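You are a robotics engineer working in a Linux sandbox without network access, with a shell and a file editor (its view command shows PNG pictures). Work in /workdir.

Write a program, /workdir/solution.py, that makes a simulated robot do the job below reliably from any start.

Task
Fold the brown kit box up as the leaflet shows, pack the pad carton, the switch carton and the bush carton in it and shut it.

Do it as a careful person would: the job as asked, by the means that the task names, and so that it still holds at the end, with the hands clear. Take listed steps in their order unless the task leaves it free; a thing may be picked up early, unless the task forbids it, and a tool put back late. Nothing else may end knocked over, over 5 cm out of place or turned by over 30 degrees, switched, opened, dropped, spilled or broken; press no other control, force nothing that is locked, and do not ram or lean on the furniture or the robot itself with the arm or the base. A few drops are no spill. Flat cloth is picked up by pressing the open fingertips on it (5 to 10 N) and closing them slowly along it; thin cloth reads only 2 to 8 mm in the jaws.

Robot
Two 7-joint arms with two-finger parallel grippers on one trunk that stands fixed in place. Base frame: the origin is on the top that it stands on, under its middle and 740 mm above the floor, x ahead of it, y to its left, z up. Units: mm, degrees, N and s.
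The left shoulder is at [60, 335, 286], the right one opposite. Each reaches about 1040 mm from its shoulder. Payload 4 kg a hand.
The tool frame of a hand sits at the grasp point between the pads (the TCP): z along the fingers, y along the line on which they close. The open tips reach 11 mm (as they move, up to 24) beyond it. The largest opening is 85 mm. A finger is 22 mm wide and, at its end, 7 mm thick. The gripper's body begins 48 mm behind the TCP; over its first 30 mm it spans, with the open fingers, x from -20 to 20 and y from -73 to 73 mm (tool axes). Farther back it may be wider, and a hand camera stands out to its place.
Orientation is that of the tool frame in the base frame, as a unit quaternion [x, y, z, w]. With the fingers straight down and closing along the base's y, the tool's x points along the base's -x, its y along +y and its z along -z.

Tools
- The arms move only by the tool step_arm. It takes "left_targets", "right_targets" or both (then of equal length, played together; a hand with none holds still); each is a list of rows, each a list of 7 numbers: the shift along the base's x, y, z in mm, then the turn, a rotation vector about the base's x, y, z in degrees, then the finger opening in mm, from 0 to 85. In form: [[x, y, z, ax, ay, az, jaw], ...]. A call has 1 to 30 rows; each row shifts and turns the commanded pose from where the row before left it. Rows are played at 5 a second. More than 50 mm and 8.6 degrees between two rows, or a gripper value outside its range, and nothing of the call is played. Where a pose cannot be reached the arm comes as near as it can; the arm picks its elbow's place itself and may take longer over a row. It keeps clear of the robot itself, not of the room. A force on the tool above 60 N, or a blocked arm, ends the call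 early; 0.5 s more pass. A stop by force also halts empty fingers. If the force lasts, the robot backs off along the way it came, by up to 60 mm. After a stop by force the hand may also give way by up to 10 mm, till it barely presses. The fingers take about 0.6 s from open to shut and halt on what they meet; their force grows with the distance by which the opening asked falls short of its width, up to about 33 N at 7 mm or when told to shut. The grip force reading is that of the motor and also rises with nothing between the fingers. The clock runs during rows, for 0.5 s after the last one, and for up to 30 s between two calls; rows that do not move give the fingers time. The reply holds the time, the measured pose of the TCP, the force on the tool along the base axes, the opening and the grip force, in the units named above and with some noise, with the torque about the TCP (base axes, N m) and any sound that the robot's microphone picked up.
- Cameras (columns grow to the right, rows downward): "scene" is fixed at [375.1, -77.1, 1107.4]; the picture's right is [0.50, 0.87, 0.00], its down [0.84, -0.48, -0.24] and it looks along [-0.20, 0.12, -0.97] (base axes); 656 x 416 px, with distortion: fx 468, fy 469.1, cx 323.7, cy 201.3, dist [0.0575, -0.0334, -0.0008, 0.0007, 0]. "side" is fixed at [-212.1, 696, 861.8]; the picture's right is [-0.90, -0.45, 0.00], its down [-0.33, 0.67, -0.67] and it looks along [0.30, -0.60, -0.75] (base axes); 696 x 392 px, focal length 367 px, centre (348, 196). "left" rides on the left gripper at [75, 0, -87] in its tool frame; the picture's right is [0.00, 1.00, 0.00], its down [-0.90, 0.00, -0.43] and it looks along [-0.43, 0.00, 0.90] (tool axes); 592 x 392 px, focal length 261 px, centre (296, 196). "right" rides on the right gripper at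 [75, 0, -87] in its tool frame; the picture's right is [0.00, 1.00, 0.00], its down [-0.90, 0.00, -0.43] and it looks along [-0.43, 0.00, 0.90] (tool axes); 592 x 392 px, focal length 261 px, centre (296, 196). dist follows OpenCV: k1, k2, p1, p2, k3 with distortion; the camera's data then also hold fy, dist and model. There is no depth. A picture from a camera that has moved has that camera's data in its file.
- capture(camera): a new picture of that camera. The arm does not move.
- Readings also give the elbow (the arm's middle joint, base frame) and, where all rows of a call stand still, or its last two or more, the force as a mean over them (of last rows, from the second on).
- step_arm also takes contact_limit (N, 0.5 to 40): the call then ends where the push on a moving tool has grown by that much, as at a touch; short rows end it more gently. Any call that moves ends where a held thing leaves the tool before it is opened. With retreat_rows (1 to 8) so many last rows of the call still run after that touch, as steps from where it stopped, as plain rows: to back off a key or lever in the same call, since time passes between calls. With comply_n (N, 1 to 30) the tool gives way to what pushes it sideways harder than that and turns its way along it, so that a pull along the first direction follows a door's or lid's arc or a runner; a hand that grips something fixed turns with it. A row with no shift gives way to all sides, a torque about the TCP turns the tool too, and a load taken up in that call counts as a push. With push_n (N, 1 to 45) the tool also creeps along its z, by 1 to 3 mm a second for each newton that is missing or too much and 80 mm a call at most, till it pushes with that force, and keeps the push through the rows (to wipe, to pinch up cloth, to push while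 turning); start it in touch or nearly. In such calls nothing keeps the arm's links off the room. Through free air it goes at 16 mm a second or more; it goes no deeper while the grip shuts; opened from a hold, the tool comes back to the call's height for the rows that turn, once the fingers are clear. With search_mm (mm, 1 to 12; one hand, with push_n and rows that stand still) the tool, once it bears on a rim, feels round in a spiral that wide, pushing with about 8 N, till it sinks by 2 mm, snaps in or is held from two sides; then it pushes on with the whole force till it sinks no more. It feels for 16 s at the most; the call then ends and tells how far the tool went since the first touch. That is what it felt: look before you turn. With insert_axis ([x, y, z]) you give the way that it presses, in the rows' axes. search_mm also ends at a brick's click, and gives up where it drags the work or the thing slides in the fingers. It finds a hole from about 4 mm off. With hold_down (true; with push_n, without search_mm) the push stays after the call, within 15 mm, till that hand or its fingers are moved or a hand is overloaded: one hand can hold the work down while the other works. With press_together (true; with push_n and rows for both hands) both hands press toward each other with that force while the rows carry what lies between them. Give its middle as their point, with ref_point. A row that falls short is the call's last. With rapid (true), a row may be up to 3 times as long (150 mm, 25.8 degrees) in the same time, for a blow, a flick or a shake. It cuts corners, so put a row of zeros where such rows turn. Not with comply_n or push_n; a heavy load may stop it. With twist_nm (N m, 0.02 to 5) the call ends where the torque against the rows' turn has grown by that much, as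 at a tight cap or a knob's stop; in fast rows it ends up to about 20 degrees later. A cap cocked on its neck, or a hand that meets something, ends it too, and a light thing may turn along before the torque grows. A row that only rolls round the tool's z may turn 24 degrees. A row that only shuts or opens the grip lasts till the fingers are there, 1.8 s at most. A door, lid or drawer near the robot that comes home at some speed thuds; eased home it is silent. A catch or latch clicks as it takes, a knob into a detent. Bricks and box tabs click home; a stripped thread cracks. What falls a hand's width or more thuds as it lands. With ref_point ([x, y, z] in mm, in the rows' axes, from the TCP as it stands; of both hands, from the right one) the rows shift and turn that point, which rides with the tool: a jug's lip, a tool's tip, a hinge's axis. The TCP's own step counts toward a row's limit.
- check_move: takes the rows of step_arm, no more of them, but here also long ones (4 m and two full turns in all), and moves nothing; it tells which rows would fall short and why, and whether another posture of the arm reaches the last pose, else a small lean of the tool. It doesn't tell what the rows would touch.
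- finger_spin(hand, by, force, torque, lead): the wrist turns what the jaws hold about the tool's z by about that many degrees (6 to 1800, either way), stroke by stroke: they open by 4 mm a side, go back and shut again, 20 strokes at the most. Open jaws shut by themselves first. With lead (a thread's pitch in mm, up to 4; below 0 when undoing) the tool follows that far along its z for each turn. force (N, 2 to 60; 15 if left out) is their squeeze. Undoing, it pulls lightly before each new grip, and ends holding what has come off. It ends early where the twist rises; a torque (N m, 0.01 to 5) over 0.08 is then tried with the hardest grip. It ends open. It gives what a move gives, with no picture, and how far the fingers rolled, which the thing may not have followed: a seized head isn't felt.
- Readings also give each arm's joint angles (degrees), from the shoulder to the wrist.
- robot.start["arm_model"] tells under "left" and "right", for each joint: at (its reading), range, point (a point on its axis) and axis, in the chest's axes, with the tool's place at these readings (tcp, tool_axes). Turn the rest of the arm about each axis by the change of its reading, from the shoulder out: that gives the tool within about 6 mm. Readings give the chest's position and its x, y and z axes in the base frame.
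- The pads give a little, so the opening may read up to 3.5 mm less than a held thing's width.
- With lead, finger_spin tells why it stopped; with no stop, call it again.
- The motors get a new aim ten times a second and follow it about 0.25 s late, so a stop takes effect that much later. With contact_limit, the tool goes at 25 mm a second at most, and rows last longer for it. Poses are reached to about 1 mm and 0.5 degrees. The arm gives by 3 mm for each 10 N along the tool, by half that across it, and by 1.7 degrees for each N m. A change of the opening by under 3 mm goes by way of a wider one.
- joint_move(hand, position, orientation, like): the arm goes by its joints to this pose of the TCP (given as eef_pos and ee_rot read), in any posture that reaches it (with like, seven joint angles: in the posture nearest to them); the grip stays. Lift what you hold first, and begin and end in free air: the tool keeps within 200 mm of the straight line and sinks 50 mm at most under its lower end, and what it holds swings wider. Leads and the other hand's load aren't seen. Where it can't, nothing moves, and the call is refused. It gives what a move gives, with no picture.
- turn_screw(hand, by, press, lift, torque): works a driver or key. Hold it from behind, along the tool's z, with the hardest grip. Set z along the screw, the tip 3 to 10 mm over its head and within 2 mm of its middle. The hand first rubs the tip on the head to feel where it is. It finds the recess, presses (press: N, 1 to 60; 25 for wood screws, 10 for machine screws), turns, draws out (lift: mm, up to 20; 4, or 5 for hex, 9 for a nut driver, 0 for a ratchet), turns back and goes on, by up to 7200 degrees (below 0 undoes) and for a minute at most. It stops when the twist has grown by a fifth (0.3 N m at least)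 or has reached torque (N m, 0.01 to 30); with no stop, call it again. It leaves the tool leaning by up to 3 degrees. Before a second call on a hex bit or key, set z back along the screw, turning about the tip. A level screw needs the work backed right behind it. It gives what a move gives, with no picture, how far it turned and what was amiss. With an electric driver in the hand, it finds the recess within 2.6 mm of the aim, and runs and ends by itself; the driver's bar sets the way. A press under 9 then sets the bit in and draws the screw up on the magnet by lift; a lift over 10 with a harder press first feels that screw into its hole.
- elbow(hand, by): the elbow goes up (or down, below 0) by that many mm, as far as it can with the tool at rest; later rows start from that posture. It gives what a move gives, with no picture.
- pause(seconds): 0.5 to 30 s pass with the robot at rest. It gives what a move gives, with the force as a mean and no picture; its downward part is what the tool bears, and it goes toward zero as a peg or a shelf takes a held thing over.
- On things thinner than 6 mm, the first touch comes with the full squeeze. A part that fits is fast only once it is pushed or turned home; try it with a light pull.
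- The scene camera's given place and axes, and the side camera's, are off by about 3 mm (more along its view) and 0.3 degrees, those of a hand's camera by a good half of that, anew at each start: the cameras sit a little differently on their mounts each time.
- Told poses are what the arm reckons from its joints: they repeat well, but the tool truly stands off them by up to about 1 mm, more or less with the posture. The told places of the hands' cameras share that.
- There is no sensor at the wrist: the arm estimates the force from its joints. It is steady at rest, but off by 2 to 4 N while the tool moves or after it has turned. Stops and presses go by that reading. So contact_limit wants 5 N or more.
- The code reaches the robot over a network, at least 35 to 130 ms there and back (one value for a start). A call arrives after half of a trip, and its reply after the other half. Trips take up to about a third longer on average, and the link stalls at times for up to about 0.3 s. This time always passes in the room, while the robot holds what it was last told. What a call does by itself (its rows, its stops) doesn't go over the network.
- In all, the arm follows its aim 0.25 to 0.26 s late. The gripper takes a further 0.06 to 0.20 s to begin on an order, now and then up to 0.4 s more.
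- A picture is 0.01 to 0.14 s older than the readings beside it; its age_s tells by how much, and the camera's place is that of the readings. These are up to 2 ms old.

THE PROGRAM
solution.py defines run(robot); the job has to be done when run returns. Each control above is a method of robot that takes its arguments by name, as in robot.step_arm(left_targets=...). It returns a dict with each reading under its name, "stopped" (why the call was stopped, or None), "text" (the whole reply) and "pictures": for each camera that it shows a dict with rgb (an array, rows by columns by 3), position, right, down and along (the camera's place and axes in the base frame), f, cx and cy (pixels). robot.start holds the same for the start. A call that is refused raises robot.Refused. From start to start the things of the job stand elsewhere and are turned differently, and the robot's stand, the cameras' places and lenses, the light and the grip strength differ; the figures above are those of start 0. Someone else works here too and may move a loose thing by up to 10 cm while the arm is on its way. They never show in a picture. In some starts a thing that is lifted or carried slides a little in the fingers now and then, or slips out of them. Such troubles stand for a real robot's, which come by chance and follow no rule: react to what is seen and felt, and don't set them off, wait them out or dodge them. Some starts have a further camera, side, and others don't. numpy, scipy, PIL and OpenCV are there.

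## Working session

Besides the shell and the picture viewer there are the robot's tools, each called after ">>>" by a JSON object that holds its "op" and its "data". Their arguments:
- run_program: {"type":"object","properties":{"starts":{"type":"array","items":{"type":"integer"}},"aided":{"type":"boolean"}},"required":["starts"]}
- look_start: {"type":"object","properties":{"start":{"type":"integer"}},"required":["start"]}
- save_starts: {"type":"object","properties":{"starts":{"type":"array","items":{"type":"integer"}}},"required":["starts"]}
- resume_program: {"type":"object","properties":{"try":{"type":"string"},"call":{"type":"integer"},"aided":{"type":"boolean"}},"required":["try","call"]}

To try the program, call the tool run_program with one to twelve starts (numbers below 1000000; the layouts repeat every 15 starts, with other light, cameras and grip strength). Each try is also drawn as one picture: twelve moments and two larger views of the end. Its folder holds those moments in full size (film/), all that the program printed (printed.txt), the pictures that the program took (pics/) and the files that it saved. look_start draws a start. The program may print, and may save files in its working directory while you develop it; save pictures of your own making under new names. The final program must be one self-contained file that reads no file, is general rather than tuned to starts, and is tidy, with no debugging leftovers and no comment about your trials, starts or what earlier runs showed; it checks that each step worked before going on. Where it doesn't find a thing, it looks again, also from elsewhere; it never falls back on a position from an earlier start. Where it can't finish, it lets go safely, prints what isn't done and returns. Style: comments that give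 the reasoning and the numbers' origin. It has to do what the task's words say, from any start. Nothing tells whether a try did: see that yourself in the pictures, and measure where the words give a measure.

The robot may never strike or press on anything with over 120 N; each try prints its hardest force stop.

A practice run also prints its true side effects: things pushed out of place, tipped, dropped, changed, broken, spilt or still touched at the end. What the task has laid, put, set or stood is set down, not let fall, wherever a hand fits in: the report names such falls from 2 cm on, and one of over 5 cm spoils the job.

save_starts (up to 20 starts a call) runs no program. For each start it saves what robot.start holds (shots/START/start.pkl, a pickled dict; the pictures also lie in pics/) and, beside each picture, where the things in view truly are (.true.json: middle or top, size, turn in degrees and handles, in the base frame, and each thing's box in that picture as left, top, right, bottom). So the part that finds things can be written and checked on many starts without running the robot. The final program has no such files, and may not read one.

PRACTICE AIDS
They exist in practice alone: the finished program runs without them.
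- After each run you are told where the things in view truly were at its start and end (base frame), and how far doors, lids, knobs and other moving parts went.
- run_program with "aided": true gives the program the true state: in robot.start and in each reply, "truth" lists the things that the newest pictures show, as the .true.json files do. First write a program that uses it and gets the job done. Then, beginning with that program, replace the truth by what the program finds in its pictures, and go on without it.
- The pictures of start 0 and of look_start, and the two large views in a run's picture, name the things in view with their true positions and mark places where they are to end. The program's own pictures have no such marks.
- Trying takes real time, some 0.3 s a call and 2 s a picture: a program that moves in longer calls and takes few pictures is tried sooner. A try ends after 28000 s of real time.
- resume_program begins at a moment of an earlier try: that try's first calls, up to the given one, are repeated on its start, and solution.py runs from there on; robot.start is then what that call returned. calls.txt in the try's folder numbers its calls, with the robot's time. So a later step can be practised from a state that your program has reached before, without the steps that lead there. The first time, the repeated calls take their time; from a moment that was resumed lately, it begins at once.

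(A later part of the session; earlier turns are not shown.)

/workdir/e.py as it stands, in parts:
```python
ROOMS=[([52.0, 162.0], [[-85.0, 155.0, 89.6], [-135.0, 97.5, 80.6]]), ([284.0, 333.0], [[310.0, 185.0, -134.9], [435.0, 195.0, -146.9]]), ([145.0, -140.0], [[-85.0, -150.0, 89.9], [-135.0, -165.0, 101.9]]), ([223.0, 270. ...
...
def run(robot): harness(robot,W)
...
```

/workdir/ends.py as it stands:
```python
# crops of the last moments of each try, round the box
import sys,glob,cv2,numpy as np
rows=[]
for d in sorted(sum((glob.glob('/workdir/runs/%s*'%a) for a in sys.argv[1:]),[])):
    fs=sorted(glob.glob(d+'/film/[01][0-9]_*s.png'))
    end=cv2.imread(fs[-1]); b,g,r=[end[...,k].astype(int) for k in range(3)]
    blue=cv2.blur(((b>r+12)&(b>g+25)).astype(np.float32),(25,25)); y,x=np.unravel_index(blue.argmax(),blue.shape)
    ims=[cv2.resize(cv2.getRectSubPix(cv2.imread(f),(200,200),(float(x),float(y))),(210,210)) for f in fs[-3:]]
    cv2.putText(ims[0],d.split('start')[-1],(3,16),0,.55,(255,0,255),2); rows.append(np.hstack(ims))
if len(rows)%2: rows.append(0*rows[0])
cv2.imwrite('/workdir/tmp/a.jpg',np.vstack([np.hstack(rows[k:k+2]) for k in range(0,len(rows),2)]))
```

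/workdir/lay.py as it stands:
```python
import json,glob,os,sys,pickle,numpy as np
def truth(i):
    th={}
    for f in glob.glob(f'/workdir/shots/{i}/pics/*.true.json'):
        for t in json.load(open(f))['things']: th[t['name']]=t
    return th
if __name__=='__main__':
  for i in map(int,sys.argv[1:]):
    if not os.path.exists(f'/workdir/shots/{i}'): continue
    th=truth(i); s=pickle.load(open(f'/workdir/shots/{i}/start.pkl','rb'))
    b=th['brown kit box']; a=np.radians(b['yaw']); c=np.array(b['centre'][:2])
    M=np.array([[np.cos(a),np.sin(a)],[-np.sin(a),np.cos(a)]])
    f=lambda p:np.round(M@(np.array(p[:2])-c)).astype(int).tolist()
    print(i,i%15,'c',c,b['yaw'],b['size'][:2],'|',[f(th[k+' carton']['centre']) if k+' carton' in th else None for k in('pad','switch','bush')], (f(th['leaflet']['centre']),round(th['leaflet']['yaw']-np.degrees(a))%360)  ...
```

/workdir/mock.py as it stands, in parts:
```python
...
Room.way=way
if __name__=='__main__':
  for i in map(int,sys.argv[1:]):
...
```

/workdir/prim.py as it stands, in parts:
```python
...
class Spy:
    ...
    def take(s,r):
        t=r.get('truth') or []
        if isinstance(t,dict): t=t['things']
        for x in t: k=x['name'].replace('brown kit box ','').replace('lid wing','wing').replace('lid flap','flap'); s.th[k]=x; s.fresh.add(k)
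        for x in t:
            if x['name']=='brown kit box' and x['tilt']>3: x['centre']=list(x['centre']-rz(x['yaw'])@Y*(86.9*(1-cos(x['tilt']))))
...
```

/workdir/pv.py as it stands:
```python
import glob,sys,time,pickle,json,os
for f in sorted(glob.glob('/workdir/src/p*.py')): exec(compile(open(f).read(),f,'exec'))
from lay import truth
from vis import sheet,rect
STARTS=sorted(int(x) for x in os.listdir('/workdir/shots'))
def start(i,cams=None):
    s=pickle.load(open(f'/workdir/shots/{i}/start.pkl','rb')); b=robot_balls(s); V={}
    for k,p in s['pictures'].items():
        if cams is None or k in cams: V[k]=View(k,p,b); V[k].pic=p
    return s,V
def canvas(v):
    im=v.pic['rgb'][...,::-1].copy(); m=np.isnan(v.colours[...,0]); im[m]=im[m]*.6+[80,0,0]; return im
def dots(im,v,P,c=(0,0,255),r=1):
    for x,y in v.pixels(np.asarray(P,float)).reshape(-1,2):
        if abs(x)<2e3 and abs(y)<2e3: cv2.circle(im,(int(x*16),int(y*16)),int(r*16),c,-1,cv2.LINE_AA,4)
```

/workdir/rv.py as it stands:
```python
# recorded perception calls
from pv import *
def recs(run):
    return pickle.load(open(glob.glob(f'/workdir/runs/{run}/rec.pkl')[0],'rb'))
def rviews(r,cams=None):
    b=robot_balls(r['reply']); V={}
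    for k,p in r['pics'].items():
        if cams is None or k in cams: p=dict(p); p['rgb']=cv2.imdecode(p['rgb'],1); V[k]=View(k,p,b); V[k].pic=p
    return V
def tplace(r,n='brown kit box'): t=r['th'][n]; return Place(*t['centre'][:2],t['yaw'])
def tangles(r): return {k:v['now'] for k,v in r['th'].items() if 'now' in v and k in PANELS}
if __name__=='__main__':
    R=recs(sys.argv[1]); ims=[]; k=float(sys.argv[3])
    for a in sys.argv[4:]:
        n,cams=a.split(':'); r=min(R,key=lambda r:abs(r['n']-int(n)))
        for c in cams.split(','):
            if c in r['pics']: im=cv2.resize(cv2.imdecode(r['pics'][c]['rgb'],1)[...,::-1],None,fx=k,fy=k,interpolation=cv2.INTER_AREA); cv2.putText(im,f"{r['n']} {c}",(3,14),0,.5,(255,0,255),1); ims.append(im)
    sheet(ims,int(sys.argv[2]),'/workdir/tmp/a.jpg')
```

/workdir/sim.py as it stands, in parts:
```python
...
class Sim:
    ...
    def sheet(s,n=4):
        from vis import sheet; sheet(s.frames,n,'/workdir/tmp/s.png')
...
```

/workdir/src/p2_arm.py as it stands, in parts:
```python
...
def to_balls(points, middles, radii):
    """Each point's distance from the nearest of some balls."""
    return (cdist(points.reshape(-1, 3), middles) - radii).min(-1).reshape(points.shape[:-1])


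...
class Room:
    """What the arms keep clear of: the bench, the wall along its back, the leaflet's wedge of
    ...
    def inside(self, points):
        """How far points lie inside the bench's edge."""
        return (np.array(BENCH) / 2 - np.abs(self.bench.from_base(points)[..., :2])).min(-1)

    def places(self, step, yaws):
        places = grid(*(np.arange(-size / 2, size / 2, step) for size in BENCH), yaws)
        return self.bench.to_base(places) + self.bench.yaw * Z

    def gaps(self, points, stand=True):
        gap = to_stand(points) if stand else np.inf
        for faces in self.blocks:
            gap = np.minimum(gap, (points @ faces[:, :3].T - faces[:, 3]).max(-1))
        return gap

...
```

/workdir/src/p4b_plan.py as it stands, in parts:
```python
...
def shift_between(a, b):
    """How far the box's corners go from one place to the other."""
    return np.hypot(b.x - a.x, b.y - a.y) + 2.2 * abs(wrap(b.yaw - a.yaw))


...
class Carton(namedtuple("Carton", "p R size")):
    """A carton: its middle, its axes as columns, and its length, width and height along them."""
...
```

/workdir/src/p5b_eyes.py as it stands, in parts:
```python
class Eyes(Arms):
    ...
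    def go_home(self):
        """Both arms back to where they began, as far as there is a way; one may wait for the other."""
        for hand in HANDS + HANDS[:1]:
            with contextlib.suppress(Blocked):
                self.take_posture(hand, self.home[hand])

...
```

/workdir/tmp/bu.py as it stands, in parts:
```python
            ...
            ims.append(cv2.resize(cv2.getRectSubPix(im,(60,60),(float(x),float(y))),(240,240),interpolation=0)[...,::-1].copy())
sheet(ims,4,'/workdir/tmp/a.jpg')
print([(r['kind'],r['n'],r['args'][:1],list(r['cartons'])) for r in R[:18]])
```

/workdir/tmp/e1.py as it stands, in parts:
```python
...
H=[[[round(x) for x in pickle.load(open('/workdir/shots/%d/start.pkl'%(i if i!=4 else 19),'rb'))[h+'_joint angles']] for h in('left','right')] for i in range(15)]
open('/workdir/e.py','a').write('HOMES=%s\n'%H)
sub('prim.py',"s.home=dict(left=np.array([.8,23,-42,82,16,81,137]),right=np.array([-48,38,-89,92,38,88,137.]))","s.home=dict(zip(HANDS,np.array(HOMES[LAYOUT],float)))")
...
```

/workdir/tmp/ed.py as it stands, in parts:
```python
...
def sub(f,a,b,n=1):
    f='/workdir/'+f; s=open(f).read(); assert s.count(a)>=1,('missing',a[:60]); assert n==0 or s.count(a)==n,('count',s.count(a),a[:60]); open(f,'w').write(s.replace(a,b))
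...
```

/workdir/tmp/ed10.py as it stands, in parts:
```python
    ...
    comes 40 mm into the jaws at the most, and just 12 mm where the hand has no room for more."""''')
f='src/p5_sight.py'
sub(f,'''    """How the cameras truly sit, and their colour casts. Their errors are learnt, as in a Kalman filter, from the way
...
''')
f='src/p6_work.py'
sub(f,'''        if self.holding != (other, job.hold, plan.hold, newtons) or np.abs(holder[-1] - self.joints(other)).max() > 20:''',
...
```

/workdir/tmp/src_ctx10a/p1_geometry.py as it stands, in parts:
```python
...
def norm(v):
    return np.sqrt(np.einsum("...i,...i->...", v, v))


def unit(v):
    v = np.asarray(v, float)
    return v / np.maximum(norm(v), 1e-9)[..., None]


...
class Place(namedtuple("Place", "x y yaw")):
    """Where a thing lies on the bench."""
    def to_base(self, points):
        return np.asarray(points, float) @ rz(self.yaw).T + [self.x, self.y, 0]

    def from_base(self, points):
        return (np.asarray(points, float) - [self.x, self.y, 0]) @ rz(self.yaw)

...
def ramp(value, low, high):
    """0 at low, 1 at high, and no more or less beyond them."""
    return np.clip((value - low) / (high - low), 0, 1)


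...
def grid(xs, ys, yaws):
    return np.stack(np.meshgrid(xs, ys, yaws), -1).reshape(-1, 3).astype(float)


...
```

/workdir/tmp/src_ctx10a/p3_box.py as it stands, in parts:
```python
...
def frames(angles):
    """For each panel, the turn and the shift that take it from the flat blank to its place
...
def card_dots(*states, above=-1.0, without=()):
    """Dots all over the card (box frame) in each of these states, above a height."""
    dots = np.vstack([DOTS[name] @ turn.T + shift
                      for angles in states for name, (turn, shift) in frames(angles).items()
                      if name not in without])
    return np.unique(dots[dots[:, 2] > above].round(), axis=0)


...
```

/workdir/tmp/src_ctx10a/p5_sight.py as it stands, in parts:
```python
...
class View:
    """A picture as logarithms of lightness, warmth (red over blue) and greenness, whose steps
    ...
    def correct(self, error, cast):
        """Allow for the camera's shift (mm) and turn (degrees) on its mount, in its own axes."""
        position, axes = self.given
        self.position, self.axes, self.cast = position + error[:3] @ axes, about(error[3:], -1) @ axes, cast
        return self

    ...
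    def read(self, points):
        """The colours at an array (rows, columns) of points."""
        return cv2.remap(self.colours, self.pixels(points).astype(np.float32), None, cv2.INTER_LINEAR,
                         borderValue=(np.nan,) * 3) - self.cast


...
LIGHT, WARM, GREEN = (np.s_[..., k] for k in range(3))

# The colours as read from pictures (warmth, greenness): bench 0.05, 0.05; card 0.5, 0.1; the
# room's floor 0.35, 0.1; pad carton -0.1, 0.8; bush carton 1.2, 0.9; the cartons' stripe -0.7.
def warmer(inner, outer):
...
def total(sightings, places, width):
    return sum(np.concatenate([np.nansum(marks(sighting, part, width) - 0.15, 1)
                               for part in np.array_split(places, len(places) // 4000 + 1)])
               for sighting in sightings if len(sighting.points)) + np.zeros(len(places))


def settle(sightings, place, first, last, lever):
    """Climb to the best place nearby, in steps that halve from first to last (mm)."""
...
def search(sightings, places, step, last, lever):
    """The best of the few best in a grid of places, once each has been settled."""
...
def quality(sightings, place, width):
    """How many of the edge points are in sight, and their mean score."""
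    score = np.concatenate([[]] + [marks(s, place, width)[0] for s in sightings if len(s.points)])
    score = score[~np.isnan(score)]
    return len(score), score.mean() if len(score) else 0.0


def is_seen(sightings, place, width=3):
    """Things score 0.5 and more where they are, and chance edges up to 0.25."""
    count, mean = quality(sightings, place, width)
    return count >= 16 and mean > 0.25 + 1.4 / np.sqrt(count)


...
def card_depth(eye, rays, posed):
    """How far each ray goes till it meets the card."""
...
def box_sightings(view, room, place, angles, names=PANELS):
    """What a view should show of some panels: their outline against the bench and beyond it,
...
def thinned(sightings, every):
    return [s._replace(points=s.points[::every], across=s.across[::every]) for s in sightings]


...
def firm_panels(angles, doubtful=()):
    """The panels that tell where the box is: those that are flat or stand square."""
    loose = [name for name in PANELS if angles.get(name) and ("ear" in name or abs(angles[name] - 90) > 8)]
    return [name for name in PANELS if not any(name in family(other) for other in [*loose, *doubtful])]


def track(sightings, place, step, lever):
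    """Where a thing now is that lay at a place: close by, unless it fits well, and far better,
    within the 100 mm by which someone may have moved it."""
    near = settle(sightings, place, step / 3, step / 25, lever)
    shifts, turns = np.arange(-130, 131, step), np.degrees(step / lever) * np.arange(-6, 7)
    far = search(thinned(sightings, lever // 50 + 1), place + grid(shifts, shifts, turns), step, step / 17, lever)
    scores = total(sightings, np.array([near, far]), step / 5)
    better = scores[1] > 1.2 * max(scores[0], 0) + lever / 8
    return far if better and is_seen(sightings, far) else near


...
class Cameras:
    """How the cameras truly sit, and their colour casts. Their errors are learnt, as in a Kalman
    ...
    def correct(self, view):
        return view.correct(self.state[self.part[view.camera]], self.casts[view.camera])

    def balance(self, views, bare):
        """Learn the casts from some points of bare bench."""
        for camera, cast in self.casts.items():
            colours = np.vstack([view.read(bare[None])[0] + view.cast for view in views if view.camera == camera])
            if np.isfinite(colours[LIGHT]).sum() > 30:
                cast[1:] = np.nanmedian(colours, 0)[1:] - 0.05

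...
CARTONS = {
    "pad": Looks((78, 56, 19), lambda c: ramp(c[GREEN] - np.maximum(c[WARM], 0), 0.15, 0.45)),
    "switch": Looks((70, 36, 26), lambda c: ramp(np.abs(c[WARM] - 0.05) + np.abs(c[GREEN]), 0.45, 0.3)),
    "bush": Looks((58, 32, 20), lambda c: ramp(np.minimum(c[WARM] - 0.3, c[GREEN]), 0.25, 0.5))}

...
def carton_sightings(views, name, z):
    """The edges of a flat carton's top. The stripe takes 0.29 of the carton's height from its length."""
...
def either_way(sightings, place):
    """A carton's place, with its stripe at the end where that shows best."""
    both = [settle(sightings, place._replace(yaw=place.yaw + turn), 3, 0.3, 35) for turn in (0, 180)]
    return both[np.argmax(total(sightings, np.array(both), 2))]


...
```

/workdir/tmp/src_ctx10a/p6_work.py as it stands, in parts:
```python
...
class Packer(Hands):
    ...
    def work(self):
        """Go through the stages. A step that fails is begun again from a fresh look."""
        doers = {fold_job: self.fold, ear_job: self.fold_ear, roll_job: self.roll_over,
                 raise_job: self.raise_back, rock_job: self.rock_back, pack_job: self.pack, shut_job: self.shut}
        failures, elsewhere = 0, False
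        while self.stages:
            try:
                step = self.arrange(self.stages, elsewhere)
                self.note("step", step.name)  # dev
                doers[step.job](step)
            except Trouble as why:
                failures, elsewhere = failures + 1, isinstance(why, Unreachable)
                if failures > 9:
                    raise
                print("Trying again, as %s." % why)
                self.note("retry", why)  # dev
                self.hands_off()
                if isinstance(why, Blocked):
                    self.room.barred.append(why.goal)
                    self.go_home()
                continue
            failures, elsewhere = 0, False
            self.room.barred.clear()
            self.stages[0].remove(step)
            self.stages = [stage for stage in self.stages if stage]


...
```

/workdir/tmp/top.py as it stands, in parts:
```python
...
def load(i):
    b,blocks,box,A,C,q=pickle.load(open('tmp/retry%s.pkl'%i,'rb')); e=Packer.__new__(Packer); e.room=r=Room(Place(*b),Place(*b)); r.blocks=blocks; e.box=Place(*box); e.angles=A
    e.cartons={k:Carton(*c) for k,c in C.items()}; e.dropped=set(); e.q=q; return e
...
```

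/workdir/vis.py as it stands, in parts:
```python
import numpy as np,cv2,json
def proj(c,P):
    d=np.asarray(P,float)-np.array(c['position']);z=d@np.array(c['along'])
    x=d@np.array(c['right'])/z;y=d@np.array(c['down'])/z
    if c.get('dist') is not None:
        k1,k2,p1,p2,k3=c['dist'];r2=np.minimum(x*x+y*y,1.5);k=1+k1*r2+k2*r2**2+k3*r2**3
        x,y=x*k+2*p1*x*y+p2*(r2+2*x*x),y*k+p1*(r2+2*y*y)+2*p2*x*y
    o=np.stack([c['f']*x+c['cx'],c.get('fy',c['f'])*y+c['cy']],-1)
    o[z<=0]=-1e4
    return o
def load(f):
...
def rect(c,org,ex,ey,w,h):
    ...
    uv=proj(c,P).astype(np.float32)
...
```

```bash
cd /workdir; cat > tmp/cs.py <<'E'
from pv import *
from multiprocessing import Pool
import warnings; warnings.simplefilter('ignore')
exec(open('/workdir/e.py').readline())
def f(i):
    try: s,V=start(i)
    except Exception: return []
    th=truth(i); room=Room(*map(Place._make,ROOMS[i%15][1])); tp=lambda n:Place(*th[n]['centre'][:2],th[n]['yaw']); out=[]
    C=Cameras(V); bare=room.places(25,[0])*[1,1,0]; box=tp('brown kit box') if 'brown kit box' in th else None
    C.balance(list(V.values()),bare[np.min([room.inside(bare),room.gaps(bare)]+([to_balls(bare,box.to_base(card_dots({})),0)] if box else []),0)>30]); [C.correct(v) for v in V.values()]
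    for k,v in V.items():
        for n in CARTONS:
            if n+' carton' not in th: continue
            S=carton_sightings([v],n,0); p=either_way(S,settle(S,tp(n+' carton'),4,.5,35)); c,m=quality(S,p,3)
            col=np.nanmedian(v.read(p.to_base(S[0].points-4*S[0].across)[None])[0],0)
            if c>=20: out.append((n,m,i,k,col))
        if box:
            S=box_sightings(v,room,box,{}); p=settle(S,box,4,1,150); c,m=quality(S,p,3)
            if c>60: out.append(('box',m,i,k,np.nanmedian(v.read(p.to_base(card_dots({}))[None])[0],0)))
    return out
if __name__=='__main__':
    O=sum(Pool(2).map(f,STARTS),[])
    for n in [*CARTONS,'box']:
        o=sorted((x for x in O if x[0]==n),key=lambda x:x[1]); c=np.array([x[4] for x in o])
        print(n,len(o),'q',np.percentile([x[1] for x in o],[5,20,50]).round(2),'col',np.percentile(c,[2,50,98],axis=0).T.round(2).tolist())
        print('   ',*['%d%s:%.2f%s'%(x[2],x[3][:2],x[1],str(x[4].astype(float).round(2).tolist()).replace(' ','')) for x in o[:6]])
E
time ./py tmp/cs.py
```

```text
pad 145 q [0.65 0.83 0.88] col [[4.59, 4.9, 5.2], [-0.17, -0.15, -0.1], [0.58, 0.74, 0.85]]
    15si:0.47[5.01,-0.1,0.57] 3028si:0.55[4.66,-0.14,0.65] 1003si:0.59[4.5,-0.1,0.64] 3020si:0.59[4.75,-0.14,0.78] 3002si:0.61[5.05,-0.13,0.68] 3006si:0.62[4.43,-0.14,0.79]
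switch 129 q [0.85 0.93 1.  ] col [[5.24, 5.43, 5.57], [-0.08, -0.0, 0.04], [-0.01, 0.02, 0.06]]
    3006si:0.49[5.03,0.03,0.03] 10si:0.78[5.53,-0.06,0.06] 3002si:0.80[5.51,0.01,0.04] 3021si:0.82[5.52,-0.05,0.04] 3028si:0.84[5.47,0.02,0.03] 3015si:0.85[5.45,-0.01,0.02]
bush 135 q [0.57 0.75 0.83] col [[4.54, 5.03, 5.28], [0.79, 1.05, 1.34], [0.55, 0.78, 1.03]]
    3023si:0.47[5.09,0.78,0.61] 6si:0.51[5.06,0.74,0.5] 3015si:0.53[5.07,0.72,0.45] 3009si:0.53[5.07,0.81,0.55] 10si:0.53[5.07,0.86,0.7] 3000si:0.56[5.04,0.8,0.58]
box 190 q [0.49 0.53 0.63] col [[4.67, 4.87, 5.16], [0.36, 0.39, 0.46], [0.07, 0.09, 0.11]]
    5sc:0.45[4.82,0.39,0.09] 3023sc:0.45[4.93,0.39,0.09] 1003sc:0.46[4.79,0.39,0.09] 3008sc:0.47[4.79,0.38,0.09] 1sc:0.47[4.76,0.4,0.1] 3011sc:0.47[4.89,0.39,0.09]
real	0m13.678s
user	0m22.230s
sys	0m2.427s
```

```bash
cd /workdir; cat > tmp/ed14.py <<'E'
from ed import *
f='src/p5_sight.py'
sub(f,'ramp(np.minimum(c[WARM] - 0.3, c[GREEN]), 0.25, 0.5))}','ramp(np.minimum(c[WARM], c[GREEN]), 0.25, 0.5))}')
sub(f,'''pad carton -0.1, 0.8; bush carton 1.2, 0.9; the cartons' stripe -0.7.''','''pad carton -0.1, 0.8; bush carton 1.1, 0.8, and 0.6 for both where it is
# overexposed; the cartons' stripe -0.7.''')
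sub(f,'card 0.5, 0.1; the','card 0.4, 0.1; the')
sub('pv.py',"if cams is None or k in cams: V[k]=View(k,p,b)","p['rgb']=np.clip(p['rgb']*float(os.environ.get('GAIN',1)),0,255).astype(np.uint8)\n        if cams is None or k in cams: V[k]=View(k,p,b)")
E
PYTHONPATH=. python3 tmp/ed14.py; for g in 1 1.5 0.5; do GAIN=$g ./py tmp/cs.py | cut -c1-150; done
```

```text
pad 145 q [0.65 0.83 0.88] col [[4.59, 4.9, 5.2], [-0.17, -0.15, -0.1], [0.58, 0.74, 0.85]]
    15si:0.47[5.01,-0.1,0.57] 3028si:0.55[4.66,-0.14,0.65] 1003si:0.59[4.5,-0.1,0.64] 3020si:0.59[4.75,-0.14,0.78] 3002si:0.61[5.05,-0.13,0.68] 3006si
switch 129 q [0.85 0.93 1.  ] col [[5.24, 5.43, 5.57], [-0.08, -0.0, 0.04], [-0.01, 0.02, 0.06]]
    3006si:0.49[5.03,0.03,0.03] 10si:0.78[5.53,-0.06,0.06] 3002si:0.80[5.51,0.01,0.04] 3021si:0.82[5.52,-0.05,0.04] 3028si:0.84[5.47,0.02,0.03] 3015si
bush 135 q [0.64 0.77 0.87] col [[4.68, 5.05, 5.29], [0.71, 1.05, 1.34], [0.52, 0.77, 1.03]]
    6si:0.60[5.1,0.7,0.46] 10si:0.61[5.25,0.7,0.6] 3015si:0.62[5.08,0.71,0.46] 3028si:0.62[5.08,0.78,0.52] 3030si:0.63[5.02,0.82,0.56] 12si:0.63[5.21,
box 190 q [0.49 0.53 0.63] col [[4.67, 4.87, 5.16], [0.36, 0.39, 0.46], [0.07, 0.09, 0.11]]
    5sc:0.45[4.82,0.39,0.09] 3023sc:0.45[4.93,0.39,0.09] 1003sc:0.46[4.79,0.39,0.09] 3008sc:0.47[4.79,0.38,0.09] 1sc:0.47[4.76,0.4,0.1] 3011sc:0.47[4.
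pad 144 q [0.58 0.77 0.88] col [[4.96, 5.28, 5.48], [-0.17, -0.15, -0.03], [0.39, 0.73, 0.86]]
    3019ri:0.39[5.38,-0.03,0.51] 15si:0.45[5.38,-0.1,0.53] 3033le:0.53[5.48,-0.04,0.38] 3002si:0.54[5.39,-0.07,0.55] 3032ri:0.54[5.49,-0.13,0.39] 19le
switch 129 q [0.49 0.72 0.94] col [[5.52, 5.57, 5.57], [-0.17, -0.05, 0.09], [-0.05, 0.0, 0.05]]
    3021si:0.26[5.57,-0.11,-0.02] 10si:0.27[5.57,0.0,0.03] 3002si:0.33[5.57,0.03,0.04] 0si:0.41[5.57,0.03,0.04] 1003si:0.42[5.55,0.07,0.05] 3032ri:0.4
bush 134 q [0.62 0.74 0.86] col [[5.14, 5.32, 5.42], [0.55, 0.87, 1.18], [0.54, 0.86, 1.17]]
    3023si:0.56[5.39,0.53,0.6] 10si:0.56[5.24,0.86,0.64] 12si:0.58[5.22,0.75,0.71] 8si:0.60[5.4,0.6,0.58] 6si:0.60[5.35,0.54,0.48] 3015si:0.60[5.35,0.
box 190 q [0.41 0.51 0.59] col [[5.04, 5.25, 5.51], [0.21, 0.39, 0.45], [0.09, 0.1, 0.23]]
    3023le:0.16[5.54,0.14,0.13] 3008le:0.24[5.52,0.19,0.16] 3028le:0.29[5.48,0.25,0.12] 3032ri:0.30[5.54,0.15,0.15] 1003le:0.31[5.5,0.21,0.12] 19le:0.
pad 144 q [0.64 0.81 0.86] col [[3.97, 4.26, 4.55], [-0.16, -0.14, -0.1], [0.56, 0.71, 0.8]]
    15si:0.44[4.37,-0.1,0.55] 1003si:0.57[3.88,-0.09,0.59] 3020si:0.58[4.12,-0.13,0.74] 3006si:0.59[3.82,-0.12,0.73] 3002si:0.60[4.39,-0.12,0.64] 3005
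switch 129 q [0.85 0.92 1.  ] col [[4.59, 4.77, 4.9], [-0.08, 0.0, 0.04], [-0.01, 0.03, 0.06]]
    3006si:0.46[4.39,0.04,0.04] 10si:0.77[4.86,-0.06,0.06] 3002si:0.79[4.84,0.01,0.04] 3021si:0.80[4.86,-0.04,0.04] 3028si:0.83[4.8,0.02,0.03] 3015si:
bush 135 q [0.6  0.75 0.84] col [[4.15, 4.4, 4.63], [0.68, 0.99, 1.25], [0.5, 0.72, 0.96]]
    6si:0.56[4.44,0.68,0.44] 3015si:0.57[4.43,0.67,0.43] 3028si:0.58[4.39,0.77,0.5] 10si:0.58[4.59,0.69,0.58] 3009si:0.58[4.45,0.74,0.5] 3002si:0.59[4
box 190 q [0.46 0.5  0.59] col [[4.04, 4.23, 4.51], [0.34, 0.37, 0.44], [0.07, 0.09, 0.11]]
    5sc:0.41[4.18,0.37,0.09] 3023sc:0.42[4.29,0.37,0.09] 1003sc:0.42[4.15,0.37,0.09] 1sc:0.43[4.13,0.38,0.09] 3008sc:0.44[4.16,0.36,0.09] 3011sc:0.44[
```

```bash
cd /workdir; tail -42 runs/054_start77/calls.txt | awk '{printf "%s:%s ",$1,substr($4,1,4)}'; ls runs/054_start77/pics | grep png | tail -24 | tr '\n' ' '
```

```text
602:capt 603:capt 604:capt 605:join 606:join 607:join 608:step 609:capt 610:capt 611:capt 612:capt 613:step 614:capt 615:capt 616:capt 617:capt 618:step 619:join 620:join 621:capt 622:capt 623:capt 624:capt 625:join 626:join 627:step 628:capt 629:capt 630:capt 631:capt 632:step 633:capt 634:capt 635:capt 636:capt 637:step 638:join 639:join 640:capt 641:capt 642:capt 643:capt 634_scene.png 635_right.png 636_left.png 637_side.png 639_scene.png 640_right.png 641_left.png 642_side.png 646_scene.png 647_right.png 648_left.png 649_side.png 653_scene.png 654_right.png 655_left.png 656_side.png 658_scene.png 659_right.png 660_left.png 661_side.png 665_scene.png 666_right.png 667_left.png 668_side.png 
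```

```bash
cd /workdir; cat > tmp/v77.py <<'E'
from pv import *
ims=[]
for n in (653,654,655,656,665,666,667,668):
    f=glob.glob('/workdir/runs/054_start77/pics/%d_*.png'%n)[0]; im=cv2.resize(cv2.imread(f),(400,256),interpolation=cv2.INTER_AREA); cv2.putText(im,f.split('/')[-1][:-4],(3,14),0,.5,(255,0,255),1); ims.append(im)
sheet(ims,4,'/workdir/tmp/a.jpg')
E
./py tmp/v77.py
```

```text
(no output)
```

View /workdir/tmp/a.jpg

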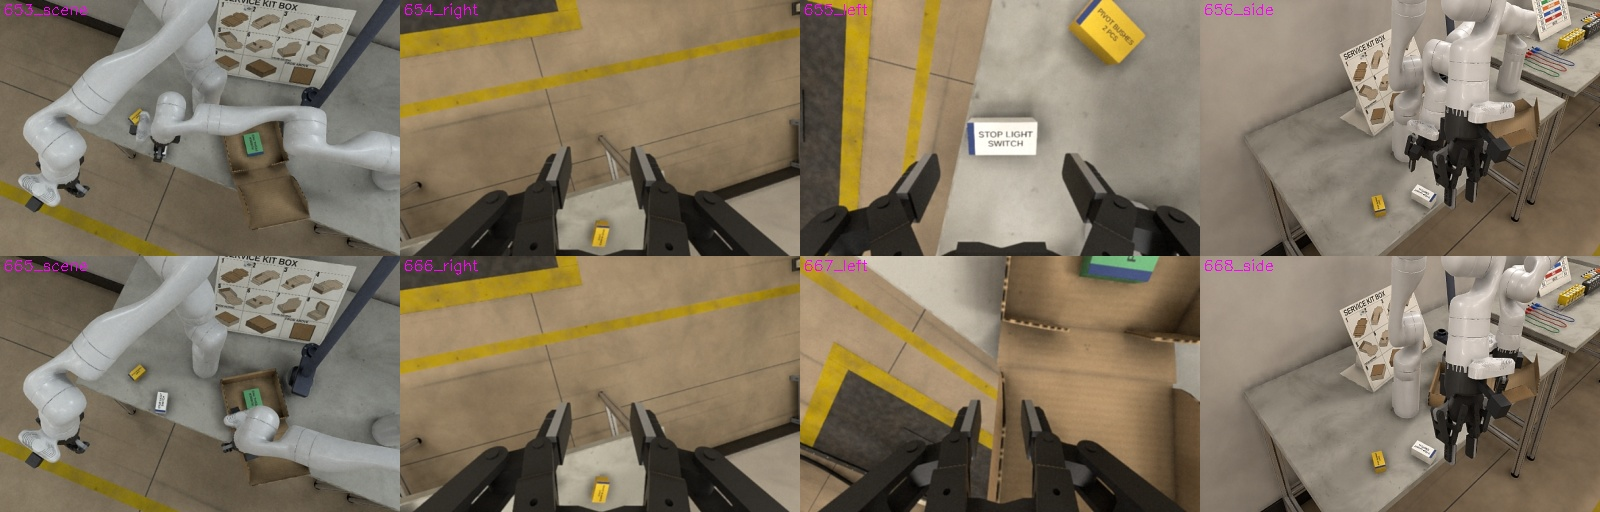

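```bash
cd /workdir; cat > tmp/jump.py <<'E'
# near/far evidence of every recorded tracking call
from rv import *
from multiprocessing import Pool
exec(open('/workdir/e.py').readline())
def f(run):
    room=Room(*map(Place._make,ROOMS[int(run.split('start')[1])%15][1])); out=[]; last=set()
    for r in recs(run):
        key=r['kind'],r['n'],r.get('args') if r['kind']=='carton' else 0
        if r['kind'] not in('box','carton') or key in last: continue
        last.add(key); C=Cameras(r['cal'][0]); C.state,C.casts=r['cal'][1:]; V=[C.correct(v) for v in rviews(r).values()]; box=Place(*r['box']); a=r['angles']
        if r['kind']=='box':
            name,place,step,lever='box',box,18,150; S=[s for v in V for s in box_sightings(v,room,box,a,firm_panels(a))]
        else:
            name=r['args'][0]; c=Carton(*r['cartons'][name]); posed=frames(a); top=box.from_base(c.p+c.half*Z)
            if not c.flat: continue
            V=[v for v in V for eye in [box.from_base(v.position)] if card_depth(eye,unit(top-eye)[None],posed)[0]>norm(top-eye)]
            S=carton_sightings(V,name,c.p[2]-c.half); place,step,lever=c.place,10,35
        near=settle(S,place,step/3,step/25,lever); shifts,turns=np.arange(-130,131,step),np.degrees(step/lever)*np.arange(-6,7)
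        far=search(thinned(S,lever//50+1),place+grid(shifts,shifts,turns),step,step/17,lever); sc=total(S,np.array([near,far]),step/5)
        d=np.hypot(far.x-near.x,far.y-near.y) if name!='box' else shift_between(near,far); ex=()
        if name=='box' and d>15: ex=[quality([s for v in V for s in box_sightings(v,room,p,a)],p,3) for p in(near,far)]
        out.append((run,r['n'],name,d,sc,quality(S,near,3),quality(S,far,3),is_seen(S,far) and sc[1]>1.2*max(sc[0],0)+lever/8,ex))
    return out
if __name__=='__main__':
    runs=[d.split('/')[-1] for a in sys.argv[1:] for d in glob.glob('/workdir/runs/%s*'%a) if os.path.exists(d+'/rec.pkl')]
    pickle.dump(sum(Pool(2).map(f,runs,1),[]),open('/workdir/tmp/jump.pkl','wb'))
E
time timeout 570 ./py tmp/jump.py 046 053 055; cat > tmp/jump2.py <<'E'
import pickle,numpy as np
O=pickle.load(open('/workdir/tmp/jump.pkl','rb')); Q=lambda q:'%d/%.2f'%tuple(q)
for n in('box','pad','switch','bush'):
    o=[x for x in O if x[2]==n]; q=np.array([x[5] for x in o if x[3]<=15 and x[5][0]>=16]); print(n,len(o),'near mean',np.percentile(q[:,1],[0,1,5,50]).round(2),'count',np.percentile(q[:,0],[0,1,5,50]).round())
    for x in o:
        if x[3]>15 and (x[7] or n=='box' and x[4][1]>x[4][0]): print('  ',x[0].replace('_start',':'),x[1],'d%d'%x[3],x[4].round(),Q(x[5]),Q(x[6]),'JUMP'*int(x[7]),*map(Q,x[8]))
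E
python3 tmp/jump2.py
```

```text
box 811 near mean [0.41 0.58 0.64 0.78] count [ 83. 131. 239. 584.]
   053:61 558 d109 [ 42. 102.] 414/0.24 415/0.38 JUMP 1149/0.20 961/0.24
   053:105 580 d73 [103. 117.] 308/0.44 382/0.41  772/0.28 790/0.17
   053:105 589 d162 [53. 80.] 74/0.83 307/0.37  541/0.63 890/0.22
   053:62 453 d130 [54. 95.] 289/0.31 330/0.41 JUMP 1199/0.18 1007/0.25
   053:53 471 d149 [ 96. 145.] 405/0.36 430/0.45 JUMP 1092/0.20 1011/0.17
   055:77 531 d158 [63. 91.] 350/0.30 265/0.44  904/0.22 561/0.20
   055:71 465 d160 [25. 96.] 308/0.23 409/0.38 JUMP 1009/0.18 989/0.27
pad 299 near mean [0.61 0.66 0.73 0.87] count [20. 24. 33. 67.]
switch 315 near mean [0.48 0.68 0.86 0.98] count [16. 18. 26. 52.]
   055:70 194 d154 [0. 9.] 0/0.00 19/0.60 JUMP
   055:70 278 d152 [ 9. 22.] 26/0.49 26/0.99 JUMP
   055:70 453 d111 [ 0. 11.] 0/0.00 28/0.56 JUMP
   055:70 616 d112 [10. 22.] 41/0.40 26/0.99 JUMP
bush 326 near mean [0.58 0.59 0.62 0.82] count [17. 18. 24. 48.]
real	9m12.203s
user	16m6.391s
sys	1m3.371s
```

```bash
cd /workdir; cat > tmp/ed15.py <<'E'
from ed import *
f='src/p5_sight.py'
sub(f,'''def is_seen(sightings, place, width=3):
    """Things score 0.5 and more where they are, and chance edges up to 0.25."""
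    count, mean = quality(sightings, place, width)
    return count >= 16 and mean > 0.25 + 1.4 / np.sqrt(count)''','''def is_seen(sightings, place, width=3, chance=0.25):
    """Things score 0.5 to 0.9 where they are; few points may score well above chance by luck."""
    count, mean = quality(sightings, place, width)
    return count >= 16 and mean > chance + 1.4 / np.sqrt(count)''')
sub(f,'''    """Where a thing now is that lay at a place: close by, unless it fits well, and far better,
    within the 100 mm by which someone may have moved it."""''','''    """Where a thing now is that lay at a place: close by, unless it fits well, and far better,
    within the 100 mm by which someone may have moved it. While an arm hides the thing, the best
    of so many wrong places scores up to 0.5."""''')
sub(f,'better and is_seen(sightings, far) else','better and is_seen(sightings, far, chance=0.5) else')
E
PYTHONPATH=. python3 tmp/ed15.py; python3 - <<'E'
import pickle,numpy as np
O=pickle.load(open('/workdir/tmp/jump.pkl','rb'))
for run in sorted({x[0] for x in O}):
    o=sorted([x for x in O if x[0]==run and x[2]=='box' and x[3]<=15],key=lambda x:x[5][1]); print(run,*['#%d:%d/%.2f'%(x[1],*x[5]) for x in o[:2]],end=' | ')
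E
```

```text
046_start46 #17:1364/0.59 #24:999/0.62 | 046_start47 #26:830/0.62 #17:874/0.66 | 046_start50 #17:1264/0.60 #109:678/0.60 | 046_start52 #17:1568/0.58 #23:1080/0.59 | 046_start90 #17:820/0.58 #98:403/0.61 | 053_start105 #29:659/0.56 #40:689/0.60 | 053_start53 #528:213/0.64 #24:876/0.64 | 053_start54 #443:421/0.44 #25:1014/0.55 | 053_start61 #17:1371/0.56 #24:871/0.62 | 053_start62 #76:679/0.65 #83:762/0.70 | 053_start63 #17:1257/0.63 #59:900/0.64 | 055_start70 #628:363/0.41 #17:1033/0.60 | 055_start71 #63:1169/0.56 #53:1173/0.57 | 055_start77 #78:653/0.65 #26:806/0.66 | 
```

```bash
cd /workdir; cat > tmp/ed16.py <<'E'
from ed import *
f='src/p5_sight.py'
sub(f,'''    return far if better and is_seen(sightings, far, chance=0.5) else near''','''    hidden = quality(sightings, near, 3)[0] < 0.7 * quality(sightings, far, 3)[0]
    return far if better and is_seen(sightings, far, chance=0.5 if hidden else 0.25) else near''')
E
PYTHONPATH=. python3 tmp/ed16.py; cat mock.py | cut -c1-240; (timeout 560 ./mm 2 10 0 8)
```

```text
# offline kinematic run of the whole logic with ideal perception
from pv import *
ROOMS=json.load(open('/workdir/tmp/rooms.json'))
class Fake:
    class Refused(Exception): pass
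    def __init__(s,i):
        s.rng=np.random.default_rng(i); A=(0,2,8,9,10,12,13); j=i if i<15 else s.rng.choice([k for k in STARTS if (k%15 in A)==(i%15 in A)])
        s.start=pickle.load(open(f'/workdir/shots/{j}/start.pkl','rb')); s.q={h:np.array(s.start[h+'_joint angles']) for h in HANDS}
        s.jaw={h:85. for h in HANDS}; s.t=0; s.calls=0; s.room=Room(*map(Place._make,ROOMS[str(i%15)]+s.rng.normal(0,[[3,3,.3],[5,5,2]])*(i>14))); s.warn=[]; s.tag=''
    def rep(s):
        s.calls+=1; r={'time_s':s.t,'stopped':None,'text':''}
        for h in HANDS:
            _,_,p,R=forward(h,s.q[h]); r.update({h+'_eef_pos':p,h+'_ee_rot':Rotation.from_matrix(R).as_quat(),h+'_width':s.jaw[h],h+'_joint angles':s.q[h],h+'_wrist_force':np.zeros(3)})
        return r
    def check(s,h,tr,kind,miss=0):
        o=[(arm_balls(OTHER[h],s.q[OTHER[h]],s.jaw[OTHER[h]]),RADII)]
        g=s.room.clearance(h,tr,np.full(len(tr),s.jaw[h])).min(); g2=s.room.clearance(h,tr,np.full(len(tr),s.jaw[h]),o).min(); j=joint_room(tr).min()
        if g2<3 or j<2 or miss>2:
            import traceback; fr=[f for f in traceback.extract_stack() if 'src/' in f.filename and f.name not in('go','play','hop','travel')][-1]
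            s.warn.append(f'{fr.name}:{fr.lineno} {kind} room{g:.0f} arm{g2:.0f} j{j:.0f} miss{miss:.0f} q6 {np.abs(tr[:,5]).min():.0f}')
    def pause(s,seconds): s.t+=seconds; return s.rep()
    def step_arm(s,left_targets=None,right_targets=None,**k):
        h='left' if left_targets else 'right'; rows=left_targets or right_targets; assert len(rows)<=30
        _,_,p,R=forward(h,s.q[h]); P=[]
        for r in rows:
            assert norm(np.array(r[:3]))<=50 and norm(np.array(r[3:6]))<=8.6,r
            p=p+r[:3]; R=about(r[3:6],1)@R; P.append(Pose(p,R,r[6]))
        tr,miss=follow(h,[s.q[h]],P+P[-1:]*2); s.q[h]=tr[-1,0]; s.jaw[h]=rows[-1][6]; s.t+=.2*len(rows)+.65; s.check(h,tr[:,0],'rows',miss[0])
        return s.rep()
    def joint_move(s,hand,position,orientation,like):
        s.check(hand,np.linspace(s.q[hand],like,10),'hop'); s.q[hand]=np.array(like); s.t+=2.3; return s.rep()
class M(Packer):
    def survey(s,i):
        s.room=s.robot.room; th=truth(i%15 if i%15!=4 else 19); b=th['brown kit box']; s.box=Place(*b['centre'][:2],b['yaw']); s.t0=time.process_time(); s.look_round(130)
        for n in CARTONS: t=th[n+' carton']; s.cartons[n]=s.lying(n,Place(*t['centre'][:2],t['yaw']))
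    def see_box(s,*a,**k): pass
    def views(s,*a): return []
    def gauge(s,n,e,*a): s.angles[n]=e; return e
    def spot_box(s,*a): s.box=Place(*(s.box+s.robot.rng.normal(0,[1.5,1.5,.5]))); return True
    def see_cartons(s): pass
    def see_carton(s,*a): pass
    def holds(s,*a): return True
    is_laden=holds
    def note(s,tag,*a):
        if tag=='retry': pickle.dump((tuple(s.room.bench),s.room.blocks,tuple(s.box),s.angles,{k:tuple(c) for k,c in s.cartons.items()},s.robot.q),open('tmp/retry%s.pkl'%sys.argv[1],'wb'))
        if tag=='rocked': s.angles=rocked(s.angles,False)
        if tag=='press': s.clicks+=2
        for w in s.robot.warn: print('   !',w)
        s.robot.warn=[]
        r=lambda p:[int(x) for x in p]
        if tag=='step': s.st=''.join(w[:2] for w in a[0].split()); print(f'[{s.robot.t:.0f}s cpu{time.process_time()-s.t0:.0f}]' if a[0]=='E N D' else '.',end='')
        if tag=='plan' and a[1]<.35: print(s.st,'%.1f'%a[1],end='')
        if tag=='move': print(' M%d,%d,%d'%tuple(a[0]),end=' ')
        if tag=='carton' and a[2].p[2]<a[2].half+1: print(' '+a[0],end='')
        sys.stdout.flush()
_way=Room.way
def way(s,*a):
    t=time.time(); w=_way(s,*a)
    if w is None or time.time()-t>3: os.makedirs('tmp/ways',exist_ok=True); pickle.dump((tuple(s.bench),s.blocks,a),open('tmp/ways/%s_%d.pkl'%(sys.argv[1],time.time()%1e5),'wb'))
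    return w
Room.way=way
if __name__=='__main__':
  for i in map(int,sys.argv[1:]):
    print(i,'L%d'%(i%15),end=' '); m=M(Fake(i)); m.survey(i)
    try: m.work(); m.note('step','E N D'); print(m.robot.calls,'calls',__import__('resource').getrusage(0).ru_maxrss//1000,'MB')
    except Trouble as e: print('FAILED',e)
2 L2 . M222,-90,1 .... M143,-130,312 ..lebaea 0.3........ switch. bush M130,-102,308  switch.[804s cpu147]405 calls 245 MB
10 L10 . M215,78,182  pad switch bush.... M115,140,-122 ............[804s cpu131]398 calls 245 MB
0 L0 . M209,78,180  pad switch bush.... M196,-6,-167 ......riwi 0.2..... bush M183,13,181 .[827s cpu128]413 calls 245 MB
8 L8 . M240,165,-13 ... bush.frwa 0.1. M140,151,235  bush.......... M200,205,187 .[721s cpu115]364 calls 248 MB
```

```bash
cd /workdir; cat > tmp/ed17.py <<'E'
from ed import *
sub('src/p6_work.py','''                    self.room.barred.append(why.goal)
                    self.go_home()
''','''                    self.room.barred.append(why.goal)
                if isinstance(why, Blocked) or failures > 3:  # that untangles the arms and frees the view
                    self.go_home()
''')
E
PYTHONPATH=. python3 tmp/ed17.py; ./build prim.py e.py; rm -rf tmp/src_ctx10b; cp -r src tmp/src_ctx10b
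```

```text
(no output)
```

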